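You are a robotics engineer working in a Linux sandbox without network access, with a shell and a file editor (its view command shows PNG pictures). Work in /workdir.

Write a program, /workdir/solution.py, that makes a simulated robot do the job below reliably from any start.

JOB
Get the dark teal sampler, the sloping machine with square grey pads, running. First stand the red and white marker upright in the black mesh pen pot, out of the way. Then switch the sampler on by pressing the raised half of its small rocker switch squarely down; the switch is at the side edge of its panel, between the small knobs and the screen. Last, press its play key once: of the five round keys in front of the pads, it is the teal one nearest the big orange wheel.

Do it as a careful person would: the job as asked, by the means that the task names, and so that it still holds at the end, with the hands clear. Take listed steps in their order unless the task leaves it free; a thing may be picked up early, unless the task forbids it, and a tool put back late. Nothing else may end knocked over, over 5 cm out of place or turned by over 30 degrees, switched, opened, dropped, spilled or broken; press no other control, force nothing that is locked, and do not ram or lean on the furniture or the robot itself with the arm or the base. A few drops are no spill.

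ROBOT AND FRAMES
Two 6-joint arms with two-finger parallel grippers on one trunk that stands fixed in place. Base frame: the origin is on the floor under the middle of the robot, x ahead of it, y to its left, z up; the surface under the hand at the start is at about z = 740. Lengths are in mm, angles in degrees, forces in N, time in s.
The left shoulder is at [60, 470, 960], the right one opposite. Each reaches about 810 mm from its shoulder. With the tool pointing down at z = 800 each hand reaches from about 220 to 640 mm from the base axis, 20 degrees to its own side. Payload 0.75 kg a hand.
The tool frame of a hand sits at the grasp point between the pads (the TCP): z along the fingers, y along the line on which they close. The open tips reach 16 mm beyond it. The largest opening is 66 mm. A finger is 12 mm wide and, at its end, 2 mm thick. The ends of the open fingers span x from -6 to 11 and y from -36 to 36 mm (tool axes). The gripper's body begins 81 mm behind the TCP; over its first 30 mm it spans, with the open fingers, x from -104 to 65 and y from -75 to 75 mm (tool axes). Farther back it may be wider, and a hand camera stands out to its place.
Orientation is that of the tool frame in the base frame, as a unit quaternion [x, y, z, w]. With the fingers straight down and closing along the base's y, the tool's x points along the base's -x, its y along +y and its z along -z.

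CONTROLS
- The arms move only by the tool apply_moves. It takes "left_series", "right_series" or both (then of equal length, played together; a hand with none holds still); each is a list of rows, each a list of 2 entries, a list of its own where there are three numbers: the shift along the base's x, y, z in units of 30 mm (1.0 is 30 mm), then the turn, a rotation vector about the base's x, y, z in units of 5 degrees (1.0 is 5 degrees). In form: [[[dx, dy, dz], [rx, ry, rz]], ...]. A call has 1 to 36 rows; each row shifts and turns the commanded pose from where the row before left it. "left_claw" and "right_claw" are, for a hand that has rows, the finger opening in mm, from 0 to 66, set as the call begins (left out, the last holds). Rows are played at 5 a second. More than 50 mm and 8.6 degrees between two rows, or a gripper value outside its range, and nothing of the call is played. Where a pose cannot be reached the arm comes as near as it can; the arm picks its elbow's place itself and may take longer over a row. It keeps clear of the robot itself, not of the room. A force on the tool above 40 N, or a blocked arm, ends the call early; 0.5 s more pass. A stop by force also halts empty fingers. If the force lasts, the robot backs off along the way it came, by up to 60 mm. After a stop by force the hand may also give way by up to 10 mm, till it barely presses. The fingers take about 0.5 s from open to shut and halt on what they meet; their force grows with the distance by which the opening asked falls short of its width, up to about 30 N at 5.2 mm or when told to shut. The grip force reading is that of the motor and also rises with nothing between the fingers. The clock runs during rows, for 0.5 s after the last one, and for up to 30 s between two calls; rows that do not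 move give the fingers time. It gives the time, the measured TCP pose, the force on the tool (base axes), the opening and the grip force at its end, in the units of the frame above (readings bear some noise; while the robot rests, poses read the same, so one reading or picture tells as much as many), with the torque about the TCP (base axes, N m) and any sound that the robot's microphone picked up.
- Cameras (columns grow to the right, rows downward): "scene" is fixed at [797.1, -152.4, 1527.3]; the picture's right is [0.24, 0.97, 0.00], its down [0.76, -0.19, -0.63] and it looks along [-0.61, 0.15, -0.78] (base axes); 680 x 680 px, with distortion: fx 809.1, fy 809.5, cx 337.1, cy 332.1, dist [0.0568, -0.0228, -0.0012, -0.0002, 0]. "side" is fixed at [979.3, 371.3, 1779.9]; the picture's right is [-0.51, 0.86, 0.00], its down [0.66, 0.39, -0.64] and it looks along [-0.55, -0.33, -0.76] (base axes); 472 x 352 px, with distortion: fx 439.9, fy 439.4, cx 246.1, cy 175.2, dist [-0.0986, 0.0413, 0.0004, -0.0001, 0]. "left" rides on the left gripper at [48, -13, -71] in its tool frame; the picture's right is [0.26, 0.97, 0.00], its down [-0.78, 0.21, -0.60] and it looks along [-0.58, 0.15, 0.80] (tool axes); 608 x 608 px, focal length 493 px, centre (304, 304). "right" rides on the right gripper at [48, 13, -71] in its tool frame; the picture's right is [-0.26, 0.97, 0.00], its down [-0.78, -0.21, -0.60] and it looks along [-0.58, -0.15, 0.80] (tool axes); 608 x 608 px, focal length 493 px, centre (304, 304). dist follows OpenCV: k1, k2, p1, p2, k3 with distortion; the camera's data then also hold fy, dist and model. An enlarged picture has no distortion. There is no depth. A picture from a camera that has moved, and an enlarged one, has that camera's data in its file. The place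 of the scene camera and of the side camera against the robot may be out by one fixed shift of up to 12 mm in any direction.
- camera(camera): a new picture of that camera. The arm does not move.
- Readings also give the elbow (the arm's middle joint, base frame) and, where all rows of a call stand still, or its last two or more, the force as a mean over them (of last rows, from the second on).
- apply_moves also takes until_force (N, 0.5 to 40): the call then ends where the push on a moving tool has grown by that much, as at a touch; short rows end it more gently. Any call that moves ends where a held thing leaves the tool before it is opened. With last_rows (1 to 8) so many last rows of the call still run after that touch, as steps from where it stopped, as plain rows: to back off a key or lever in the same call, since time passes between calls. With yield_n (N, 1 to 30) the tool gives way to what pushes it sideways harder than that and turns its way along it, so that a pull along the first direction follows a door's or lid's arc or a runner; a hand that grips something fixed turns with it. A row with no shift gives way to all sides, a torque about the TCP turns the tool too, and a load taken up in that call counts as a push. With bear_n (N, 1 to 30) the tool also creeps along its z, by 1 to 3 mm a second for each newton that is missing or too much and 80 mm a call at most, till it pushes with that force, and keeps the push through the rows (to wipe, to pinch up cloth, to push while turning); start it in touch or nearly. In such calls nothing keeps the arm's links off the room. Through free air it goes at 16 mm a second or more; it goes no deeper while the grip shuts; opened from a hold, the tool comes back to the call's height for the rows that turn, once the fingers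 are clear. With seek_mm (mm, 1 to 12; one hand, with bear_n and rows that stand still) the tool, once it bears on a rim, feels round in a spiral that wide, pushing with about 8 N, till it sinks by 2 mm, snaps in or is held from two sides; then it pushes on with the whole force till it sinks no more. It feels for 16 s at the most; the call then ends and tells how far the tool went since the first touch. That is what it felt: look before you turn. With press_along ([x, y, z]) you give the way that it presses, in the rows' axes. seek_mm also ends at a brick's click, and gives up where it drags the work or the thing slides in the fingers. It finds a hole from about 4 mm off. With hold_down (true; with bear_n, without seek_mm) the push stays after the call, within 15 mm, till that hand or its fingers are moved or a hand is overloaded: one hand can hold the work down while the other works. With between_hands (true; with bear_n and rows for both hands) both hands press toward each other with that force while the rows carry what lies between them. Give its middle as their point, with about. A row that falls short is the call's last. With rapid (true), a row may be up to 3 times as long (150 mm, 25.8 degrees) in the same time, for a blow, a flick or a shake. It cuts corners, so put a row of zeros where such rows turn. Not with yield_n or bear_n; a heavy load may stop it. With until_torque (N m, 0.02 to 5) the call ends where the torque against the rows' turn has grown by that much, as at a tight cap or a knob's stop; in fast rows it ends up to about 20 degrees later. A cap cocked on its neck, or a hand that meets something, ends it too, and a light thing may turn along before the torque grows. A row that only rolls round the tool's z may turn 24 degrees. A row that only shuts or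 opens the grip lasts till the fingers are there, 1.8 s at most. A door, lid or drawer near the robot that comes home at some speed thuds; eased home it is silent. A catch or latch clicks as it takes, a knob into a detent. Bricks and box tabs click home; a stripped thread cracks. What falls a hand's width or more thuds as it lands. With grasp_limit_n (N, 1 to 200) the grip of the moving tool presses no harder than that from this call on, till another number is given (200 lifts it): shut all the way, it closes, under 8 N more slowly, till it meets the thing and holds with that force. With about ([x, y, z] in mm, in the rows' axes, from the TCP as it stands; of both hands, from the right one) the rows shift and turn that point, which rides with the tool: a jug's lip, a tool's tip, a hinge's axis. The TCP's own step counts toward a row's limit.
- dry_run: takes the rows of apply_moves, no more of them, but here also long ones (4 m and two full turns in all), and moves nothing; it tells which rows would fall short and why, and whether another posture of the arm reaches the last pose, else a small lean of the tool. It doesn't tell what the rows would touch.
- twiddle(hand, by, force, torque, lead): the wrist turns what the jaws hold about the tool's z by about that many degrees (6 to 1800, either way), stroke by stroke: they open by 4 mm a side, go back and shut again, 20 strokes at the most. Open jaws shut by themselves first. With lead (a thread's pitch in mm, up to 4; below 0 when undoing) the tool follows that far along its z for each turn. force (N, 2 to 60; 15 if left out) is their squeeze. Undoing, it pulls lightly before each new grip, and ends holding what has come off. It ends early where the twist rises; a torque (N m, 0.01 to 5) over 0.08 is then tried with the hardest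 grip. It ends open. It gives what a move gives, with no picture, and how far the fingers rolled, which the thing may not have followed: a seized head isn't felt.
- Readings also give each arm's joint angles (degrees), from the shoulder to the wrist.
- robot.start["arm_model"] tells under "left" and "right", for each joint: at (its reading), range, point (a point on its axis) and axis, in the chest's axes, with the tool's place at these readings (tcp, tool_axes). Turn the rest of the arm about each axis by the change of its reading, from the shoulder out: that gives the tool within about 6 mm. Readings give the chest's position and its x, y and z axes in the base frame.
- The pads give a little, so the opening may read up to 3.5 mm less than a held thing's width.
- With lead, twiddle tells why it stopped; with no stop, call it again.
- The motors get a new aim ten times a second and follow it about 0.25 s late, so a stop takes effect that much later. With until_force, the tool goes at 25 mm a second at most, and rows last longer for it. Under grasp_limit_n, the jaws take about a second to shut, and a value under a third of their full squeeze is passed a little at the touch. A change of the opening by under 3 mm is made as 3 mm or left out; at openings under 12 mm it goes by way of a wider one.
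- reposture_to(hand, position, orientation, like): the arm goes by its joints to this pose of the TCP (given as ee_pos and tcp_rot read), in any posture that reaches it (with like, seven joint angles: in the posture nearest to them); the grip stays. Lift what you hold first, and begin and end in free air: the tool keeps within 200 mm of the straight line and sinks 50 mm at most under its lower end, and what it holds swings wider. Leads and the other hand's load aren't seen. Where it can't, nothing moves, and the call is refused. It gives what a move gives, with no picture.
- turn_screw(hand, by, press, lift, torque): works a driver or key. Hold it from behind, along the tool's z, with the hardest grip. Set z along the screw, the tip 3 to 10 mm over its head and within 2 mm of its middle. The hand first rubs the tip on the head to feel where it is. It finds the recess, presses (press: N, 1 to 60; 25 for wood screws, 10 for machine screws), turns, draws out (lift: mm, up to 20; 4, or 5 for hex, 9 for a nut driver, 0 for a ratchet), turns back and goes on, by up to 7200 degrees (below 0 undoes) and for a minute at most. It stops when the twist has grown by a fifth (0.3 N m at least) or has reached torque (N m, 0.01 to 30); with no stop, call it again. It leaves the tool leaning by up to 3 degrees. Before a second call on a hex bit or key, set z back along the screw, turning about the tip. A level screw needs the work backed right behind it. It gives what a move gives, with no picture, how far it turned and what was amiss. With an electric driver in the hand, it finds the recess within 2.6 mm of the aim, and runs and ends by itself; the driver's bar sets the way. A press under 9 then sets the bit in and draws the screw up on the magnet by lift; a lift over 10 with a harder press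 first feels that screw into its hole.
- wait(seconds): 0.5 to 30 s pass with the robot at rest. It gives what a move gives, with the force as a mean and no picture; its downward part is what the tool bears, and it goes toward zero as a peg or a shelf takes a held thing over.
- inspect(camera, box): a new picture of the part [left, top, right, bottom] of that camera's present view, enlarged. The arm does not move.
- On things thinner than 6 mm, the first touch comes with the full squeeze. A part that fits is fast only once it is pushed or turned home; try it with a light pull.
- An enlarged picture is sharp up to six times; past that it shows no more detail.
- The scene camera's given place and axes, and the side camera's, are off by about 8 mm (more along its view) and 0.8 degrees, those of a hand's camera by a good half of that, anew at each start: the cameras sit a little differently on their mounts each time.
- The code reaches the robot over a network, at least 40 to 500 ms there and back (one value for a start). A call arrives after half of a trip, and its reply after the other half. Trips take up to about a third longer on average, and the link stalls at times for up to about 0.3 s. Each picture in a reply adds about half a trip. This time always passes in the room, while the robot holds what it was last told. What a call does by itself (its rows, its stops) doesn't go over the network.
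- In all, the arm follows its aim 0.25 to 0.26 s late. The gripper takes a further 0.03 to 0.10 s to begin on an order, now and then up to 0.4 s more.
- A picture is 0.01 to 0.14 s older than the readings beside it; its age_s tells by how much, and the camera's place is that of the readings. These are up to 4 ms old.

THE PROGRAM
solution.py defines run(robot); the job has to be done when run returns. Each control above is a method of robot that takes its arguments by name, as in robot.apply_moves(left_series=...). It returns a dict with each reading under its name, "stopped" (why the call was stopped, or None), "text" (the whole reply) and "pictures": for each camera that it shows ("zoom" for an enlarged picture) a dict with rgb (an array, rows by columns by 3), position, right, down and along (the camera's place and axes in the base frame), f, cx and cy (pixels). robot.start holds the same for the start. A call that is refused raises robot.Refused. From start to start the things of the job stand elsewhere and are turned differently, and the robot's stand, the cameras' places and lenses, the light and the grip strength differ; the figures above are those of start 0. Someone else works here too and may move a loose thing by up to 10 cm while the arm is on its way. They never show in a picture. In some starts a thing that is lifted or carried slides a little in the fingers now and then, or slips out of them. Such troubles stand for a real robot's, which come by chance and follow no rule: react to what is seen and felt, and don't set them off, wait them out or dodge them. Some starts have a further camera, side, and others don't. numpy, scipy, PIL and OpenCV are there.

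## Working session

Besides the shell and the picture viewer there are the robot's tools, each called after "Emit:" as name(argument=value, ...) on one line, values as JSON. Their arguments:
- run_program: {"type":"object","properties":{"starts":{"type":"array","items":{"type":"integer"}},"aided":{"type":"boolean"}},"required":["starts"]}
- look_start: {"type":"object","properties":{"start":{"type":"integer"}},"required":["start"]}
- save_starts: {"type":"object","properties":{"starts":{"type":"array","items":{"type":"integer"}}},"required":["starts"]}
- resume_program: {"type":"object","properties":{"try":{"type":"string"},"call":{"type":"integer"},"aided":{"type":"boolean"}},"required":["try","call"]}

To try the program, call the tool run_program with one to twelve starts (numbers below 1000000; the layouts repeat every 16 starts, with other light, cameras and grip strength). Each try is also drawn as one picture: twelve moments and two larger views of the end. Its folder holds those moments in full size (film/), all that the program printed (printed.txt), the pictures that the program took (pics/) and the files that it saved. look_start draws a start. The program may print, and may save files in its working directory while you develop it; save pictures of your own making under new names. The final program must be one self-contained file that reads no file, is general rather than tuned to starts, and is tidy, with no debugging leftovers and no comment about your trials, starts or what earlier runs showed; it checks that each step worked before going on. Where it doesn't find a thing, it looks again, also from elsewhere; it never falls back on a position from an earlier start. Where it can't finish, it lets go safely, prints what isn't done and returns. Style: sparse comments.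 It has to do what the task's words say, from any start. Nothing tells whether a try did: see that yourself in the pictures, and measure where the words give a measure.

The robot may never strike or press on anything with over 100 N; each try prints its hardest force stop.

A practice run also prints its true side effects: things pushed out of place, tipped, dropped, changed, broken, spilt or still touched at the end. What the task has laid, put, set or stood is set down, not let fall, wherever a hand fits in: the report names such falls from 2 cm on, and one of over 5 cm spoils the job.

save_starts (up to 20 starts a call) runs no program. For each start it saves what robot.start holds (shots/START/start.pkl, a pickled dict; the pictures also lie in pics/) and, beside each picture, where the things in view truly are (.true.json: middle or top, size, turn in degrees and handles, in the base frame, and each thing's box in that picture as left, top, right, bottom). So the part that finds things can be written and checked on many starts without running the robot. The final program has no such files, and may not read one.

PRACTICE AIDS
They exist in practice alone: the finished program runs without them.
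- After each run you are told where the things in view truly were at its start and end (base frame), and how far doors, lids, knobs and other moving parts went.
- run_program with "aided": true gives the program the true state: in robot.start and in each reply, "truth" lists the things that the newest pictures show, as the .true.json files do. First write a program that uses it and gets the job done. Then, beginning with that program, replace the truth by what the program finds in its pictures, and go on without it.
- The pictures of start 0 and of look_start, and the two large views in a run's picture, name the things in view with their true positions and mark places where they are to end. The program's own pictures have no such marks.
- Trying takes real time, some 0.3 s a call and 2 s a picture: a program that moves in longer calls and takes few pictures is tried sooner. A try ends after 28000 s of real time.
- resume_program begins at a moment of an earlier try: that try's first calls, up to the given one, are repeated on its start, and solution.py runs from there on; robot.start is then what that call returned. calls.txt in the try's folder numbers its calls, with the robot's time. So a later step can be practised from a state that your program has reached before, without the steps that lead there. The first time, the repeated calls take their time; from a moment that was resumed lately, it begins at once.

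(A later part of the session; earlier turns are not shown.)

Emit:
run_program(starts=[100,101,102,103,104,105,111,115])

```text
start 100: the program ran to its end; ended at 233 s after 91 calls; force stops 0; side effects: none; picture: runs/035_start100/film.png
truly, at the start (base frame, mm): marker pen middle [288.0, -66.0, 749.0], turned 31.0 degrees; pen pot top [512.0, -55.0, 744.0], turned 41.0 degrees; sampler power switch middle [484.0, -389.0, 822.0], turned to -12.0 degrees (shut -12.0, open 12.0); sampler play key middle [296.0, -502.0, 807.0], slid to -0.0 (shut 0.0, open 2.0); sampler tempo wheel middle [363.0, -364.0, 814.0], turned to 90.0 degrees (shut 0.0, open 270.0); sampler bar key middle [333.0, -397.0, 806.0], slid to -0.0 (shut 0.0, open 2.0); sampler loop key middle [357.0, -406.0, 808.0], slid to -0.0 (shut 0.0, open 2.0); sampler record gain knob middle [428.0, -369.0, 823.0], turned to 135.0 degrees (shut 0.0, open 270.0); sampler step key middle [325.0, -418.0, 806.0], slid to -0.0 (shut 0.0, open 2.0); sampler volume knob middle [415.0, -404.0, 823.0], turned to 135.0 degrees (shut 0.0, open 270.0); sampler song key middle [349.0, -427.0, 808.0], slid to -0.0 (shut 0.0, open 2.0); sampler tap key middle [318.0, -438.0, 806.0], slid to -0.0 (shut 0.0, open 2.0); sampler attack slider middle [397.0, -434.0, 820.0], slid to 8.0 (shut 0.0, open 50.0); sampler trim key middle [342.0, -447.0, 808.0], slid to -0.0 (shut 0.0, open 2.0); sampler decay slider middle [384.0, -457.0, 819.0], slid to 4.0 (shut 0.0, open 50.0); sampler undo key middle [310.0, -459.0, 806.0], slid to -0.0 (shut 0.0, open 2.0)
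truly, at the end (base frame, mm): marker pen middle [510.0, -59.0, 811.0], turned -22.0 degrees; pen pot top [512.0, -55.0, 744.0], turned 41.0 degrees; sampler power switch middle [485.0, -390.0, 823.0], turned to 12.0 degrees (shut -12.0, open 12.0); sampler play key middle [296.0, -502.0, 807.0], slid to -0.0 (shut 0.0, open 2.0); sampler decay slider middle [384.0, -457.0, 819.0], slid to 4.0 (shut 0.0, open 50.0); sampler filter slider middle [400.0, -491.0, 822.0], slid to 30.0 (shut 0.0, open 50.0); sampler attack slider middle [397.0, -434.0, 820.0], slid to 8.0 (shut 0.0, open 50.0); sampler load key middle [334.0, -468.0, 808.0], slid to -0.0 (shut 0.0, open 2.0); sampler trim key middle [342.0, -447.0, 808.0], slid to -0.0 (shut 0.0, open 2.0); sampler song key middle [349.0, -427.0, 808.0], slid to -0.0 (shut 0.0, open 2.0); sampler pad one middle [342.0, -519.0, 812.0], slid to -0.0 (shut 0.0, open 2.0); sampler undo key middle [310.0, -459.0, 806.0], slid to -0.0 (shut 0.0, open 2.0); sampler tap key middle [318.0, -438.0, 806.0], slid to -0.0 (shut 0.0, open 2.0); sampler volume knob middle [415.0, -404.0, 823.0], turned to 135.0 degrees (shut 0.0, open 270.0); sampler step key middle [325.0, -418.0, 806.0], slid to -0.0 (shut 0.0, open 2.0); sampler loop key middle [357.0, -406.0, 808.0], slid to -0.0 (shut 0.0, open 2.0)
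truly, parts that move: sampler power switch turns from -12 (shut) to 12 (open) degrees: -12 at the start, -12 to 12 on the way, 12 at the end; sampler play key slides from 0 (shut) to 2 (open) mm: -0 at the start, -0 to 2 on the way, -0 at the end; sampler tempo wheel turns from 0 (shut) to 270 (open) degrees: 90 at the start, 90 to 90 on the way, 90 at the end; sampler bar key slides from 0 (shut) to 2 (open) mm: -0 at the start, -0 to -0 on the way, -0 at the end; sampler loop key slides from 0 (shut) to 2 (open) mm: -0 at the start, -0 to -0 on the way, -0 at the end; sampler record gain knob turns from 0 (shut) to 270 (open) degrees: 135 at the start, 135 to 135 on the way, 135 at the end; sampler step key slides from 0 (shut) to 2 (open) mm: -0 at the start, -0 to -0 on the way, -0 at the end; sampler volume knob turns from 0 (shut) to 270 (open) degrees: 135 at the start, 135 to 135 on the way, 135 at the end
The play key clicked once.
Done: the marker stands in the pot, the sampler is on and its play key was pressed.

start 101: the program ran to its end; ended at 229 s after 77 calls; force stops 0; side effects: none; picture: runs/035_start101/film.png
truly, at the start (base frame, mm): marker pen middle [281.0, 127.0, 749.0], turned -51.0 degrees; pen pot top [401.0, 235.0, 744.0], turned 38.0 degrees; sampler power switch middle [618.0, 17.0, 822.0], turned to -12.0 degrees (shut -12.0, open 12.0); sampler play key middle [564.0, -196.0, 807.0], slid to -0.0 (shut 0.0, open 2.0); sampler tempo wheel middle [514.0, -50.0, 814.0], turned to 90.0 degrees (shut 0.0, open 270.0); sampler bar key middle [516.0, -96.0, 806.0], slid to -0.0 (shut 0.0, open 2.0); sampler step key middle [525.0, -116.0, 806.0], slid to -0.0 (shut 0.0, open 2.0); sampler loop key middle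 [540.0, -85.0, 808.0], slid to -0.0 (shut 0.0, open 2.0); sampler tap key middle [535.0, -135.0, 806.0], slid to -0.0 (shut 0.0, open 2.0); sampler song key middle [549.0, -105.0, 808.0], slid to -0.0 (shut 0.0, open 2.0); sampler record gain knob middle [563.0, -8.0, 823.0], turned to 135.0 degrees (shut 0.0, open 270.0); pen pot middle [401.0, 235.0, 789.0], turned 38.0 degrees; sampler undo key middle [544.0, -155.0, 806.0], slid to -0.0 (shut 0.0, open 2.0); sampler trim key middle [558.0, -125.0, 808.0], slid to -0.0 (shut 0.0, open 2.0); sampler volume knob middle [579.0, -42.0, 823.0], turned to 135.0 degrees (shut 0.0, open 270.0); sampler load key middle [567.0, -144.0, 808.0], slid to -0.0 (shut 0.0, open 2.0)
truly, at the end (base frame, mm): marker pen middle [404.0, 235.0, 811.0], turned 55.0 degrees; pen pot top [401.0, 235.0, 744.0], turned 38.0 degrees; sampler power switch middle [618.0, 17.0, 823.0], turned to 12.0 degrees (shut -12.0, open 12.0); sampler play key middle [564.0, -196.0, 807.0], slid to -0.0 (shut 0.0, open 2.0); computer mouse scroll wheel middle [392.0, 371.0, 767.0], turned to -0.0 degrees (shut 0.0, open 360.0); computer mouse middle [365.0, 369.0, 761.0], turned -92.0 degrees; computer keyboard enter key middle [356.0, 604.0, 750.0], slid to -0.0 (shut 0.0, open 2.0); charging pad middle [462.0, 450.0, 745.0], turned -90.0 degrees; pen pot middle [401.0, 235.0, 789.0], turned 38.0 degrees; pad controller pad eleven middle [518.0, -604.0, 762.0], slid to -0.0 (shut 0.0, open 2.0); midi keyboard middle d key middle [626.0, 428.0, 794.0], turned to -0.0 degrees (shut 0.0, open 3.0); drinking glass middle [516.0, 236.0, 799.0], turned -90.0 degrees; sampler save key middle [614.0, -305.0, 807.0], slid to -0.0 (shut 0.0, open 2.0); midi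 keyboard tenor a key middle [631.0, 498.0, 794.0], turned to -0.0 degrees (shut 0.0, open 3.0); sampler erase key middle [631.0, -341.0, 807.0], slid to -0.0 (shut 0.0, open 2.0); sampler record key middle [598.0, -268.0, 807.0], slid to -0.0 (shut 0.0, open 2.0)
truly, parts that move: sampler power switch turns from -12 (shut) to 12 (open) degrees: -12 at the start, -12 to 12 on the way, 12 at the end; sampler play key slides from 0 (shut) to 2 (open) mm: -0 at the start, -0 to 2 on the way, -0 at the end; sampler tempo wheel turns from 0 (shut) to 270 (open) degrees: 90 at the start, 90 to 90 on the way, 90 at the end; sampler bar key slides from 0 (shut) to 2 (open) mm: -0 at the start, -0 to -0 on the way, -0 at the end; sampler step key slides from 0 (shut) to 2 (open) mm: -0 at the start, -0 to -0 on the way, -0 at the end; sampler loop key slides from 0 (shut) to 2 (open) mm: -0 at the start, -0 to -0 on the way, -0 at the end; sampler tap key slides from 0 (shut) to 2 (open) mm: -0 at the start, -0 to -0 on the way, -0 at the end; sampler song key slides from 0 (shut) to 2 (open) mm: -0 at the start, -0 to -0 on the way, -0 at the end
The play key clicked once.
Done: the marker stands in the pot, the sampler is on and its play key was pressed.

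start 102: the program ran to its end; ended at 273 s after 110 calls; force stops 0; side effects: none; picture: runs/035_start102/film.png
truly, at the start (base frame, mm): marker pen middle [303.0, 91.0, 749.0], turned 87.0 degrees; pen pot top [238.0, 241.0, 744.0], turned -136.0 degrees; sampler power switch middle [568.0, 17.0, 822.0], turned to -12.0 degrees (shut -12.0, open 12.0); sampler play key middle [514.0, -196.0, 807.0], slid to -0.0 (shut 0.0, open 2.0); sampler bar key middle [466.0, -96.0, 806.0], slid to -0.0 (shut 0.0, open 2.0); sampler tempo wheel middle [464.0, -50.0, 814.0], turned to 90.0 degrees (shut 0.0, open 270.0); sampler step key middle [475.0, -116.0, 806.0], slid to -0.0 (shut 0.0, open 2.0); sampler tap key middle [485.0, -135.0, 806.0], slid to -0.0 (shut 0.0, open 2.0); pen pot middle [238.0, 241.0, 789.0], turned -136.0 degrees; sampler loop key middle [490.0, -85.0, 808.0], slid to -0.0 (shut 0.0, open 2.0); sampler undo key middle [494.0, -155.0, 806.0], slid to -0.0 (shut 0.0, open 2.0); sampler song key middle [499.0, -105.0, 808.0], slid to -0.0 (shut 0.0, open 2.0); sampler trim key middle [508.0, -125.0, 808.0], slid to -0.0 (shut 0.0, open 2.0); drinking glass middle [466.0, 236.0, 799.0], turned -90.0 degrees; sampler load key middle [517.0, -144.0, 808.0], slid to -0.0 (shut 0.0, open 2.0); sampler volume knob middle [529.0, -42.0, 823.0], turned to 135.0 degrees (shut 0.0, open 270.0)
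truly, at the end (base frame, mm): marker pen middle [240.0, 264.0, 812.0], turned 92.0 degrees; pen pot top [238.0, 241.0, 744.0], turned -136.0 degrees; sampler power switch middle [568.0, 17.0, 823.0], turned to 12.0 degrees (shut -12.0, open 12.0); sampler play key middle [514.0, -196.0, 807.0], slid to -0.0 (shut 0.0, open 2.0); computer mouse scroll wheel middle [342.0, 371.0, 767.0], turned to -0.0 degrees (shut 0.0, open 360.0); computer mouse middle [315.0, 369.0, 761.0], turned -92.0 degrees; charging pad middle [412.0, 450.0, 745.0], turned -90.0 degrees; computer keyboard delete key middle [349.0, 601.0, 753.0], slid to -0.0 (shut 0.0, open 2.0); computer keyboard enter key middle [306.0, 604.0, 750.0], slid to -0.0 (shut 0.0, open 2.0); computer keyboard minus key middle [345.0, 622.0, 753.0], slid to -0.0 (shut 0.0, open 2.0); midi keyboard middle d key middle [576.0, 428.0, 794.0], turned to -0.0 degrees (shut 0.0, open 3.0); pen pot middle [238.0, 241.0, 789.0], turned -136.0 degrees; pad controller pad eleven middle [468.0, -604.0, 762.0], slid to -0.0 (shut 0.0, open 2.0); drinking glass middle [466.0, 236.0, 799.0], turned -90.0 degrees; midi keyboard tenor a key middle [581.0, 498.0, 794.0], turned to -0.0 degrees (shut 0.0, open 3.0); midi keyboard middle c key middle [588.0, 453.0, 794.0], turned to -0.0 degrees (shut 0.0, open 3.0)
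truly, parts that move: sampler power switch turns from -12 (shut) to 12 (open) degrees: -12 at the start, -12 to 12 on the way, 12 at the end; sampler play key slides from 0 (shut) to 2 (open) mm: -0 at the start, -0 to 2 on the way, -0 at the end; sampler bar key slides from 0 (shut) to 2 (open) mm: -0 at the start, -0 to -0 on the way, -0 at the end; sampler tempo wheel turns from 0 (shut) to 270 (open) degrees: 90 at the start, 90 to 90 on the way, 90 at the end; sampler step key slides from 0 (shut) to 2 (open) mm: -0 at the start, -0 to -0 on the way, -0 at the end; sampler tap key slides from 0 (shut) to 2 (open) mm: -0 at the start, -0 to -0 on the way, -0 at the end; sampler loop key slides from 0 (shut) to 2 (open) mm: -0 at the start, -0 to -0 on the way, -0 at the end; sampler undo key slides from 0 (shut) to 2 (open) mm: -0 at the start, -0 to -0 on the way, -0 at the end
The play key clicked once.
Done: the marker stands in the pot, the sampler is on and its play key was pressed.

start 103: the program ran to its end; ended at 211 s after 80 calls; force stops 0; side effects: none; picture: runs/035_start103/film.png
truly, at the start (base frame, mm): marker pen middle [354.0, 106.0, 749.0], turned 163.0 degrees; pen pot top [246.0, 290.0, 744.0], turned 100.0 degrees; sampler power switch middle [618.0, -33.0, 822.0], turned to -12.0 degrees (shut -12.0, open 12.0); sampler play key middle [564.0, -246.0, 807.0], slid to -0.0 (shut 0.0, open 2.0); sampler tempo wheel middle [514.0, -100.0, 814.0], turned to 90.0 degrees (shut 0.0, open 270.0); sampler bar key middle [516.0, -146.0, 806.0], slid to -0.0 (shut 0.0, open 2.0); sampler step key middle [525.0, -166.0, 806.0], slid to -0.0 (shut 0.0, open 2.0); sampler loop key middle [540.0, -135.0, 808.0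], slid to -0.0 (shut 0.0, open 2.0); sampler tap key middle [535.0, -185.0, 806.0], slid to -0.0 (shut 0.0, open 2.0); sampler song key middle [549.0, -155.0, 808.0], slid to -0.0 (shut 0.0, open 2.0); sampler undo key middle [544.0, -205.0, 806.0], slid to -0.0 (shut 0.0, open 2.0); sampler trim key middle [558.0, -175.0, 808.0], slid to -0.0 (shut 0.0, open 2.0); sampler record gain knob middle [563.0, -58.0, 823.0], turned to 135.0 degrees (shut 0.0, open 270.0); sampler volume knob middle [579.0, -92.0, 823.0], turned to 135.0 degrees (shut 0.0, open 270.0); sampler load key middle [567.0, -194.0, 808.0], slid to -0.0 (shut 0.0, open 2.0); sampler attack slider middle [588.0, -127.0, 820.0], slid to 8.0 (shut 0.0, open 50.0)
truly, at the end (base frame, mm): marker pen middle [248.0, 291.0, 811.0], turned 92.0 degrees; pen pot top [246.0, 290.0, 744.0], turned 100.0 degrees; sampler power switch middle [618.0, -33.0, 823.0], turned to 12.0 degrees (shut -12.0, open 12.0); sampler play key middle [564.0, -246.0, 807.0], slid to -0.0 (shut 0.0, open 2.0); computer mouse scroll wheel middle [392.0, 321.0, 767.0], turned to -0.0 degrees (shut 0.0, open 360.0); computer keyboard up key middle [337.0, 539.0, 748.0], slid to -0.0 (shut 0.0, open 2.0); computer keyboard right key middle [316.0, 535.0, 747.0], slid to -0.0 (shut 0.0, open 2.0); pen pot middle [246.0, 290.0, 789.0], turned 100.0 degrees; computer keyboard close bracket key middle [378.0, 547.0, 751.0], slid to -0.0 (shut 0.0, open 2.0); computer keyboard enter key middle [356.0, 554.0, 750.0], slid to -0.0 (shut 0.0, open 2.0); computer mouse middle [365.0, 319.0, 761.0], turned -92.0 degrees; computer keyboard slash key middle [333.0, 560.0, 748.0], slid to -0.0 (shut 0.0, open 2.0); computer keyboard down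 key middle [312.0, 556.0, 747.0], slid to -0.0 (shut 0.0, open 2.0); computer keyboard delete key middle [399.0, 551.0, 753.0], slid to -0.0 (shut 0.0, open 2.0); computer keyboard open bracket key middle [374.0, 568.0, 751.0], slid to -0.0 (shut 0.0, open 2.0); computer keyboard minus key middle [395.0, 572.0, 753.0], slid to -0.0 (shut 0.0, open 2.0)
truly, parts that move: sampler power switch turns from -12 (shut) to 12 (open) degrees: -12 at the start, -12 to 12 on the way, 12 at the end; sampler play key slides from 0 (shut) to 2 (open) mm: -0 at the start, -0 to 2 on the way, -0 at the end; sampler tempo wheel turns from 0 (shut) to 270 (open) degrees: 90 at the start, 90 to 90 on the way, 90 at the end; sampler bar key slides from 0 (shut) to 2 (open) mm: -0 at the start, -0 to -0 on the way, -0 at the end; sampler step key slides from 0 (shut) to 2 (open) mm: -0 at the start, -0 to -0 on the way, -0 at the end; sampler loop key slides from 0 (shut) to 2 (open) mm: -0 at the start, -0 to -0 on the way, -0 at the end; sampler tap key slides from 0 (shut) to 2 (open) mm: -0 at the start, -0 to -0 on the way, -0 at the end; sampler song key slides from 0 (shut) to 2 (open) mm: -0 at the start, -0 to -0 on the way, -0 at the end
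The play key clicked once.
Done: the marker stands in the pot, the sampler is on and its play key was pressed.

start 104: the program ran to its end; ended at 219 s after 78 calls; force stops 0; side effects: none; picture: runs/035_start104/film.png
truly, at the start (base frame, mm): marker pen middle [231.0, 61.0, 749.0], turned 93.0 degrees; pen pot top [278.0, 234.0, 744.0], turned 121.0 degrees; sampler power switch middle [568.0, 17.0, 822.0], turned to -12.0 degrees (shut -12.0, open 12.0); sampler play key middle [514.0, -196.0, 807.0], slid to -0.0 (shut 0.0, open 2.0); pen pot middle [278.0, 234.0, 789.0], turned 121.0 degrees; drinking glass middle [466.0, 236.0, 799.0], turned -90.0 degrees; sampler record gain knob middle [513.0, -8.0, 823.0], turned to 135.0 degrees (shut 0.0, open 270.0); sampler tempo wheel middle [464.0, -50.0, 814.0], turned to 90.0 degrees (shut 0.0, open 270.0); sampler volume knob middle [529.0, -42.0, 823.0], turned to 135.0 degrees (shut 0.0, open 270.0); sampler bar key middle [466.0, -96.0, 806.0], slid to -0.0 (shut 0.0, open 2.0); sampler loop key middle [490.0, -85.0, 808.0], slid to -0.0 (shut 0.0, open 2.0); midi keyboard high a key middle [581.0, 169.0, 794.0], turned to -0.0 degrees (shut 0.0, open 3.0); sampler tune knob middle [574.0, -21.0, 828.0], turned to 135.0 degrees (shut 0.0, open 270.0); midi keyboard high b key middle [587.0, 144.0, 794.0], turned to -0.0 degrees (shut 0.0, open 3.0); midi keyboard high g key middle [581.0, 193.0, 794.0], turned to -0.0 degrees (shut 0.0, open 3.0); midi keyboard top c key middle [596.0, 122.0, 795.0], turned to -0.0 degrees (shut 0.0, open 3.0)
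truly, at the end (base frame, mm): marker pen middle [276.0, 235.0, 811.0], turned 92.0 degrees; pen pot top [278.0, 234.0, 744.0], turned 121.0 degrees; sampler power switch middle [568.0, 17.0, 823.0], turned to 12.0 degrees (shut -12.0, open 12.0); sampler play key middle [514.0, -196.0, 807.0], slid to -0.0 (shut 0.0, open 2.0); computer mouse scroll wheel middle [342.0, 371.0, 767.0], turned to -0.0 degrees (shut 0.0, open 360.0); computer mouse middle [315.0, 369.0, 761.0], turned -92.0 degrees; charging pad middle [412.0, 450.0, 745.0], turned -90.0 degrees; pen pot middle [278.0, 234.0, 789.0], turned 121.0 degrees; computer keyboard enter key middle [306.0, 604.0, 750.0], slid to -0.0 (shut 0.0, open 2.0); pad controller pad eleven middle [468.0, -604.0, 762.0], slid to -0.0 (shut 0.0, open 2.0); drinking glass middle [466.0, 236.0, 799.0], turned -90.0 degrees; midi keyboard middle d key middle [576.0, 428.0, 794.0], turned to -0.0 degrees (shut 0.0, open 3.0); midi keyboard tenor a key middle [581.0, 498.0, 794.0], turned to -0.0 degrees (shut 0.0, open 3.0); midi keyboard middle c key middle [588.0, 453.0, 794.0], turned to -0.0 degrees (shut 0.0, open 3.0); sampler erase key middle [581.0, -341.0, 807.0], slid to -0.0 (shut 0.0, open 2.0); sampler save key middle [564.0, -305.0, 807.0], slid to -0.0 (shut 0.0, open 2.0)
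truly, parts that move: sampler power switch turns from -12 (shut) to 12 (open) degrees: -12 at the start, -12 to 12 on the way, 12 at the end; sampler play key slides from 0 (shut) to 2 (open) mm: -0 at the start, -0 to 2 on the way, -0 at the end; sampler record gain knob turns from 0 (shut) to 270 (open) degrees: 135 at the start, 135 to 135 on the way, 135 at the end; sampler tempo wheel turns from 0 (shut) to 270 (open) degrees: 90 at the start, 90 to 90 on the way, 90 at the end; sampler volume knob turns from 0 (shut) to 270 (open) degrees: 135 at the start, 135 to 135 on the way, 135 at the end; sampler bar key slides from 0 (shut) to 2 (open) mm: -0 at the start, -0 to -0 on the way, -0 at the end; sampler loop key slides from 0 (shut) to 2 (open) mm: -0 at the start, -0 to -0 on the way, -0 at the end; midi keyboard high a key turns from 0 (shut) to 3 (open) degrees: -0 at the start, -0 to -0 on the way, -0 at the end
The play key clicked once.
Done: the marker stands in the pot, the sampler is on and its play key was pressed.

start 105: the program ran to its end; ended at 217 s after 78 calls; force stops 0; side effects: none; picture: runs/035_start105/film.png
truly, at the start (base frame, mm): marker pen middle [253.0, 185.0, 749.0], turned -111.0 degrees; pen pot top [368.0, 230.0, 744.0], turned -116.0 degrees; sampler power switch middle [618.0, 67.0, 822.0], turned to -12.0 degrees (shut -12.0, open 12.0); sampler play key middle [564.0, -146.0, 807.0], slid to -0.0 (shut 0.0, open 2.0); sampler bar key middle [516.0, -46.0, 806.0], slid to -0.0 (shut 0.0, open 2.0); sampler step key middle [525.0, -66.0, 806.0], slid to -0.0 (shut 0.0, open 2.0); sampler tempo wheel middle [514.0, 0.0, 814.0], turned to 90.0 degrees (shut 0.0, open 270.0); sampler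 tap key middle [535.0, -86.0, 806.0], slid to -0.0 (shut 0.0, open 2.0); sampler undo key middle [544.0, -106.0, 806.0], slid to -0.0 (shut 0.0, open 2.0); sampler loop key middle [539.0, -35.0, 808.0], slid to -0.0 (shut 0.0, open 2.0); sampler song key middle [549.0, -55.0, 808.0], slid to -0.0 (shut 0.0, open 2.0); sampler trim key middle [558.0, -75.0, 808.0], slid to -0.0 (shut 0.0, open 2.0); sampler load key middle [567.0, -95.0, 808.0], slid to -0.0 (shut 0.0, open 2.0); sampler attack slider middle [588.0, -27.0, 820.0], slid to 8.0 (shut 0.0, open 50.0); sampler decay slider middle [595.0, -52.0, 819.0], slid to 4.0 (shut 0.0, open 50.0); sampler volume knob middle [579.0, 8.0, 823.0], turned to 135.0 degrees (shut 0.0, open 270.0)
truly, at the end (base frame, mm): marker pen middle [370.0, 230.0, 811.0], turned 104.0 degrees; sampler power switch middle [619.0, 67.0, 823.0], turned to 12.0 degrees (shut -12.0, open 12.0); sampler play key middle [564.0, -146.0, 807.0], slid to -0.0 (shut 0.0, open 2.0); computer mouse scroll wheel middle [392.0, 420.0, 767.0], turned to -0.0 degrees (shut 0.0, open 360.0); computer mouse middle [365.0, 419.0, 761.0], turned -92.0 degrees; charging pad middle [462.0, 500.0, 745.0], turned -90.0 degrees; pen pot middle [368.0, 230.0, 789.0], turned -116.0 degrees; drinking glass middle [516.0, 286.0, 799.0], turned -90.0 degrees; pad controller pad eleven middle [518.0, -554.0, 762.0], slid to -0.0 (shut 0.0, open 2.0); computer keyboard enter key middle [356.0, 654.0, 750.0], slid to -0.0 (shut 0.0, open 2.0); pad controller pad twelve middle [568.0, -554.0, 762.0], slid to -0.0 (shut 0.0, open 2.0); pad controller pad six middle [543.0, -600.0, 762.0], slid to -0.0 (shut 0.0, open 2.0); midi keyboard middle d key middle [626.0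, 478.0, 794.0], turned to -0.0 degrees (shut 0.0, open 3.0); midi keyboard middle g key middle [631.0, 407.0, 794.0], turned to -0.0 degrees (shut 0.0, open 3.0); pad controller pad one middle [518.0, -646.0, 762.0], slid to -0.0 (shut 0.0, open 2.0); midi keyboard middle e key middle [638.0, 453.0, 794.0], turned to -0.0 degrees (shut 0.0, open 3.0)
truly, parts that move: sampler power switch turns from -12 (shut) to 12 (open) degrees: -12 at the start, -12 to 12 on the way, 12 at the end; sampler play key slides from 0 (shut) to 2 (open) mm: -0 at the start, -0 to 2 on the way, -0 at the end; sampler bar key slides from 0 (shut) to 2 (open) mm: -0 at the start, -0 to -0 on the way, -0 at the end; sampler step key slides from 0 (shut) to 2 (open) mm: -0 at the start, -0 to -0 on the way, -0 at the end; sampler tempo wheel turns from 0 (shut) to 270 (open) degrees: 90 at the start, 90 to 90 on the way, 90 at the end; sampler tap key slides from 0 (shut) to 2 (open) mm: -0 at the start, -0 to -0 on the way, -0 at the end; sampler undo key slides from 0 (shut) to 2 (open) mm: -0 at the start, -0 to -0 on the way, -0 at the end; sampler loop key slides from 0 (shut) to 2 (open) mm: -0 at the start, -0 to -0 on the way, -0 at the end
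The play key clicked once.
Done: the marker stands in the pot, the sampler is on and its play key was pressed.

start 111: the program ran to its end; ended at 226 s after 81 calls; force stops 0; side effects: none; picture: runs/035_start111/film.png
truly, at the start (base frame, mm): marker pen middle [360.0, 39.0, 749.0], turned 45.0 degrees; pen pot top [317.0, 171.0, 744.0], turned 175.0 degrees; sampler power switch middle [618.0, -33.0, 822.0], turned to -12.0 degrees (shut -12.0, open 12.0); sampler play key middle [564.0, -246.0, 807.0], slid to -0.0 (shut 0.0, open 2.0); pen pot middle [317.0, 171.0, 789.0], turned 175.0 degrees; drinking glass middle [516.0, 186.0, 799.0], turned -90.0 degrees; computer mouse scroll wheel middle [392.0, 321.0, 767.0], turned to -0.0 degrees (shut 0.0, open 360.0); sampler tempo wheel middle [514.0, -100.0, 814.0], turned to 90.0 degrees (shut 0.0, open 270.0); sampler bar key middle [516.0, -146.0, 806.0], slid to -0.0 (shut 0.0, open 2.0); computer mouse middle [365.0, 319.0, 761.0], turned -92.0 degrees; sampler step key middle [525.0, -166.0, 806.0], slid to -0.0 (shut 0.0, open 2.0); sampler tap key middle [535.0, -185.0, 806.0], slid to -0.0 (shut 0.0, open 2.0); sampler loop key middle [540.0, -135.0, 808.0], slid to -0.0 (shut 0.0, open 2.0); sampler record gain knob middle [563.0, -58.0, 823.0], turned to 135.0 degrees (shut 0.0, open 270.0); sampler undo key middle [544.0, -205.0, 806.0], slid to -0.0 (shut 0.0, open 2.0); sampler song key middle [549.0, -155.0, 808.0], slid to -0.0 (shut 0.0, open 2.0)
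truly, at the end (base frame, mm): marker pen middle [316.0, 171.0, 811.0], turned 66.0 degrees; pen pot top [317.0, 171.0, 744.0], turned 175.0 degrees; sampler power switch middle [618.0, -33.0, 823.0], turned to 12.0 degrees (shut -12.0, open 12.0); sampler play key middle [564.0, -246.0, 807.0], slid to -0.0 (shut 0.0, open 2.0); computer mouse scroll wheel middle [392.0, 321.0, 767.0], turned to -0.0 degrees (shut 0.0, open 360.0); computer mouse middle [365.0, 319.0, 761.0], turned -92.0 degrees; computer keyboard enter key middle [356.0, 554.0, 750.0], slid to -0.0 (shut 0.0, open 2.0); charging pad middle [462.0, 400.0, 745.0], turned -90.0 degrees; sampler record key middle [598.0, -318.0, 807.0], slid to -0.0 (shut 0.0, open 2.0); sampler save key middle [614.0, -355.0, 807.0], slid to -0.0 (shut 0.0, open 2.0); sampler stop key middle [581.0, -282.0, 807.0], slid to -0.0 (shut 0.0, open 2.0); sampler erase key middle [631.0, -391.0, 807.0], slid to -0.0 (shut 0.0, open 2.0); pen pot middle [317.0, 171.0, 789.0], turned 175.0 degrees; computer keyboard space key middle [289.0, 672.0, 747.0], slid to -0.0 (shut 0.0, open 2.0); computer keyboard middle [333.0, 670.0, 746.0], turned -79.0 degrees; pad controller pad eleven middle [518.0, -654.0, 762.0], slid to -0.0 (shut 0.0, open 2.0)
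truly, parts that move: sampler power switch turns from -12 (shut) to 12 (open) degrees: -12 at the start, -12 to 12 on the way, 12 at the end; sampler play key slides from 0 (shut) to 2 (open) mm: -0 at the start, -0 to 2 on the way, -0 at the end; computer mouse scroll wheel turns from 0 (shut) to 360 (open) degrees: -0 at the start, -0 to -0 on the way, -0 at the end; sampler tempo wheel turns from 0 (shut) to 270 (open) degrees: 90 at the start, 90 to 90 on the way, 90 at the end; sampler bar key slides from 0 (shut) to 2 (open) mm: -0 at the start, -0 to -0 on the way, -0 at the end; sampler step key slides from 0 (shut) to 2 (open) mm: -0 at the start, -0 to -0 on the way, -0 at the end; sampler tap key slides from 0 (shut) to 2 (open) mm: -0 at the start, -0 to -0 on the way, -0 at the end; sampler loop key slides from 0 (shut) to 2 (open) mm: -0 at the start, -0 to -0 on the way, -0 at the end
The play key clicked once.
Done: the marker stands in the pot, the sampler is on and its play key was pressed.

start 115: the program ran to its end; ended at 229 s after 83 calls; force stops 0; side effects: none; picture: runs/035_start115/film.png
truly, at the start (base frame, mm): marker pen middle [333.0, 116.0, 749.0], turned -179.0 degrees; pen pot top [272.0, 219.0, 744.0], turned 96.0 degrees; sampler power switch middle [568.0, -33.0, 822.0], turned to -12.0 degrees (shut -12.0, open 12.0); sampler play key middle [514.0, -246.0, 807.0], slid to -0.0 (shut 0.0, open 2.0); sampler tempo wheel middle [464.0, -100.0, 814.0], turned to 90.0 degrees (shut 0.0, open 270.0); drinking glass middle [466.0, 186.0, 799.0], turned -90.0 degrees; sampler bar key middle [466.0, -146.0, 806.0], slid to -0.0 (shut 0.0, open 2.0); pen pot middle [272.0, 219.0, 789.0], turned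 96.0 degrees; sampler step key middle [475.0, -166.0, 806.0], slid to -0.0 (shut 0.0, open 2.0); sampler loop key middle [489.0, -135.0, 808.0], slid to -0.0 (shut 0.0, open 2.0); sampler tap key middle [485.0, -186.0, 806.0], slid to -0.0 (shut 0.0, open 2.0); sampler song key middle [499.0, -155.0, 808.0], slid to -0.0 (shut 0.0, open 2.0); sampler record gain knob middle [513.0, -59.0, 823.0], turned to 135.0 degrees (shut 0.0, open 270.0); computer mouse scroll wheel middle [342.0, 320.0, 767.0], turned to -0.0 degrees (shut 0.0, open 360.0); sampler trim key middle [508.0, -175.0, 808.0], slid to -0.0 (shut 0.0, open 2.0); sampler volume knob middle [529.0, -92.0, 823.0], turned to 135.0 degrees (shut 0.0, open 270.0)
truly, at the end (base frame, mm): marker pen middle [275.0, 221.0, 811.0], turned 81.0 degrees; pen pot top [272.0, 219.0, 744.0], turned 96.0 degrees; sampler power switch middle [568.0, -33.0, 823.0], turned to 12.0 degrees (shut -12.0, open 12.0); sampler play key middle [514.0, -246.0, 807.0], slid to -0.0 (shut 0.0, open 2.0); computer mouse scroll wheel middle [342.0, 320.0, 767.0], turned to -0.0 degrees (shut 0.0, open 360.0); computer keyboard close bracket key middle [328.0, 547.0, 751.0], slid to -0.0 (shut 0.0, open 2.0); computer keyboard delete key middle [349.0, 551.0, 753.0], slid to -0.0 (shut 0.0, open 2.0); computer keyboard up key middle [287.0, 539.0, 748.0], slid to -0.0 (shut 0.0, open 2.0); charging pad middle [412.0, 400.0, 745.0], turned -90.0 degrees; computer keyboard enter key middle [306.0, 554.0, 750.0], slid to -0.0 (shut 0.0, open 2.0); computer mouse middle [315.0, 319.0, 761.0], turned -92.0 degrees; computer keyboard open bracket key middle [324.0, 568.0, 751.0], slid to -0.0 (shut 0.0, open 2.0); computer keyboard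 minus key middle [345.0, 572.0, 753.0], slid to -0.0 (shut 0.0, open 2.0); computer keyboard right key middle [266.0, 535.0, 747.0], slid to -0.0 (shut 0.0, open 2.0); computer keyboard slash key middle [283.0, 560.0, 748.0], slid to -0.0 (shut 0.0, open 2.0); computer keyboard down key middle [262.0, 556.0, 747.0], slid to -0.0 (shut 0.0, open 2.0)
truly, parts that move: sampler power switch turns from -12 (shut) to 12 (open) degrees: -12 at the start, -12 to 12 on the way, 12 at the end; sampler play key slides from 0 (shut) to 2 (open) mm: -0 at the start, -0 to 2 on the way, -0 at the end; sampler tempo wheel turns from 0 (shut) to 270 (open) degrees: 90 at the start, 90 to 90 on the way, 90 at the end; sampler bar key slides from 0 (shut) to 2 (open) mm: -0 at the start, -0 to -0 on the way, -0 at the end; sampler step key slides from 0 (shut) to 2 (open) mm: -0 at the start, -0 to -0 on the way, -0 at the end; sampler loop key slides from 0 (shut) to 2 (open) mm: -0 at the start, -0 to -0 on the way, -0 at the end; sampler tap key slides from 0 (shut) to 2 (open) mm: -0 at the start, -0 to -0 on the way, -0 at the end; sampler song key slides from 0 (shut) to 2 (open) mm: -0 at the start, -0 to -0 on the way, -0 at the end
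The play key clicked once.
Done: the marker stands in the pot, the sampler is on and its play key was pressed.
```

View /workdir/runs/035_start102/film.png

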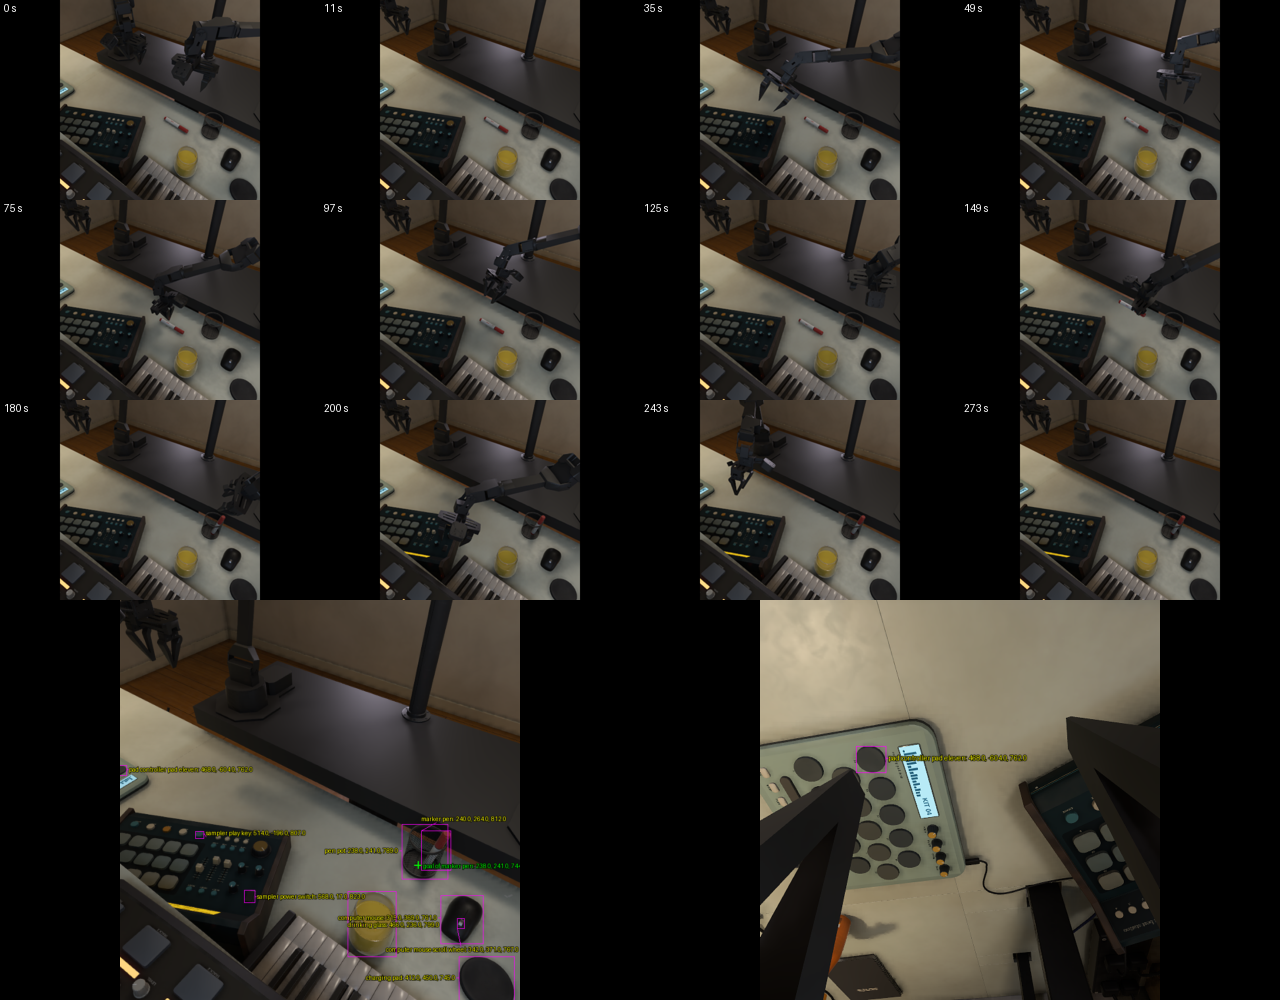

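```bash
cd /workdir && cp solution.py dev/final_a.py && ls runs/035_start102 runs/035_start102/film && head -c 1500 runs/035_start102/calls.txt
```

```text
runs/035_start102:
calls.txt
film
film.png
pics
printed.txt
solution.py

runs/035_start102/film:
00_0s.png
01_11s.png
02_35s.png
03_49s.png
04_75s.png
05_97s.png
06_125s.png
07_149s.png
08_180s.png
09_200s.png
10_243s.png
11_273s.png
1 1.0 s reposture_to
2 5.6 s apply_moves
3 6.5 s reposture_to
4 11.1 s apply_moves
5 11.2 s camera
6 11.3 s camera
7 17.4 s apply_moves
8 17.5 s camera
9 21.6 s apply_moves
10 21.7 s camera
11 30.0 s apply_moves
12 35.0 s apply_moves
13 35.1 s camera
14 38.7 s apply_moves
15 38.8 s camera
16 43.3 s apply_moves
17 43.4 s camera
18 49.2 s apply_moves
19 49.3 s camera
20 51.9 s apply_moves
21 52.0 s camera
22 62.3 s apply_moves
23 66.1 s apply_moves
24 66.2 s camera
25 67.8 s apply_moves
26 67.9 s camera
27 69.4 s apply_moves
28 69.5 s camera
29 71.3 s apply_moves
30 72.7 s apply_moves
31 75.3 s apply_moves
32 76.5 s reposture_to
33 81.9 s apply_moves
34 82.0 s camera
35 88.5 s apply_moves
36 88.6 s camera
37 92.2 s apply_moves
38 92.3 s camera
39 96.6 s apply_moves
40 96.7 s camera
41 105.3 s apply_moves
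42 105.5 s camera
43 107.0 s apply_moves
44 107.1 s camera
45 108.6 s apply_moves
46 108.7 s camera
47 110.5 s apply_moves
48 112.7 s apply_moves
49 113.7 s reposture_to
50 117.8 s apply_moves
51 117.8 s camera
52 125.0 s apply_moves
53 125.1 s camera
54 129.4 s apply_moves
55 129.5 s camera
56 133.5 s apply_moves
57 133.6 s camera
58 139.4 s apply_moves
59 139.5 s camera
60 141.1 s apply_moves
61 141.2 s camera
62 142.7 s apply_moves
63 142.8 s camera
64 144.6 s apply_moves
65 146.1 s apply_moves
66 147.2 s apply_moves
67 149.4 s apply_moves
68 157.4 s apply_moves
69 157.5 s camera
70 160.0 s apply_moves
71 162.0 s apply_moves
72 162.1 s camera
73 164.9 s apply_moves
74 166.5 
```

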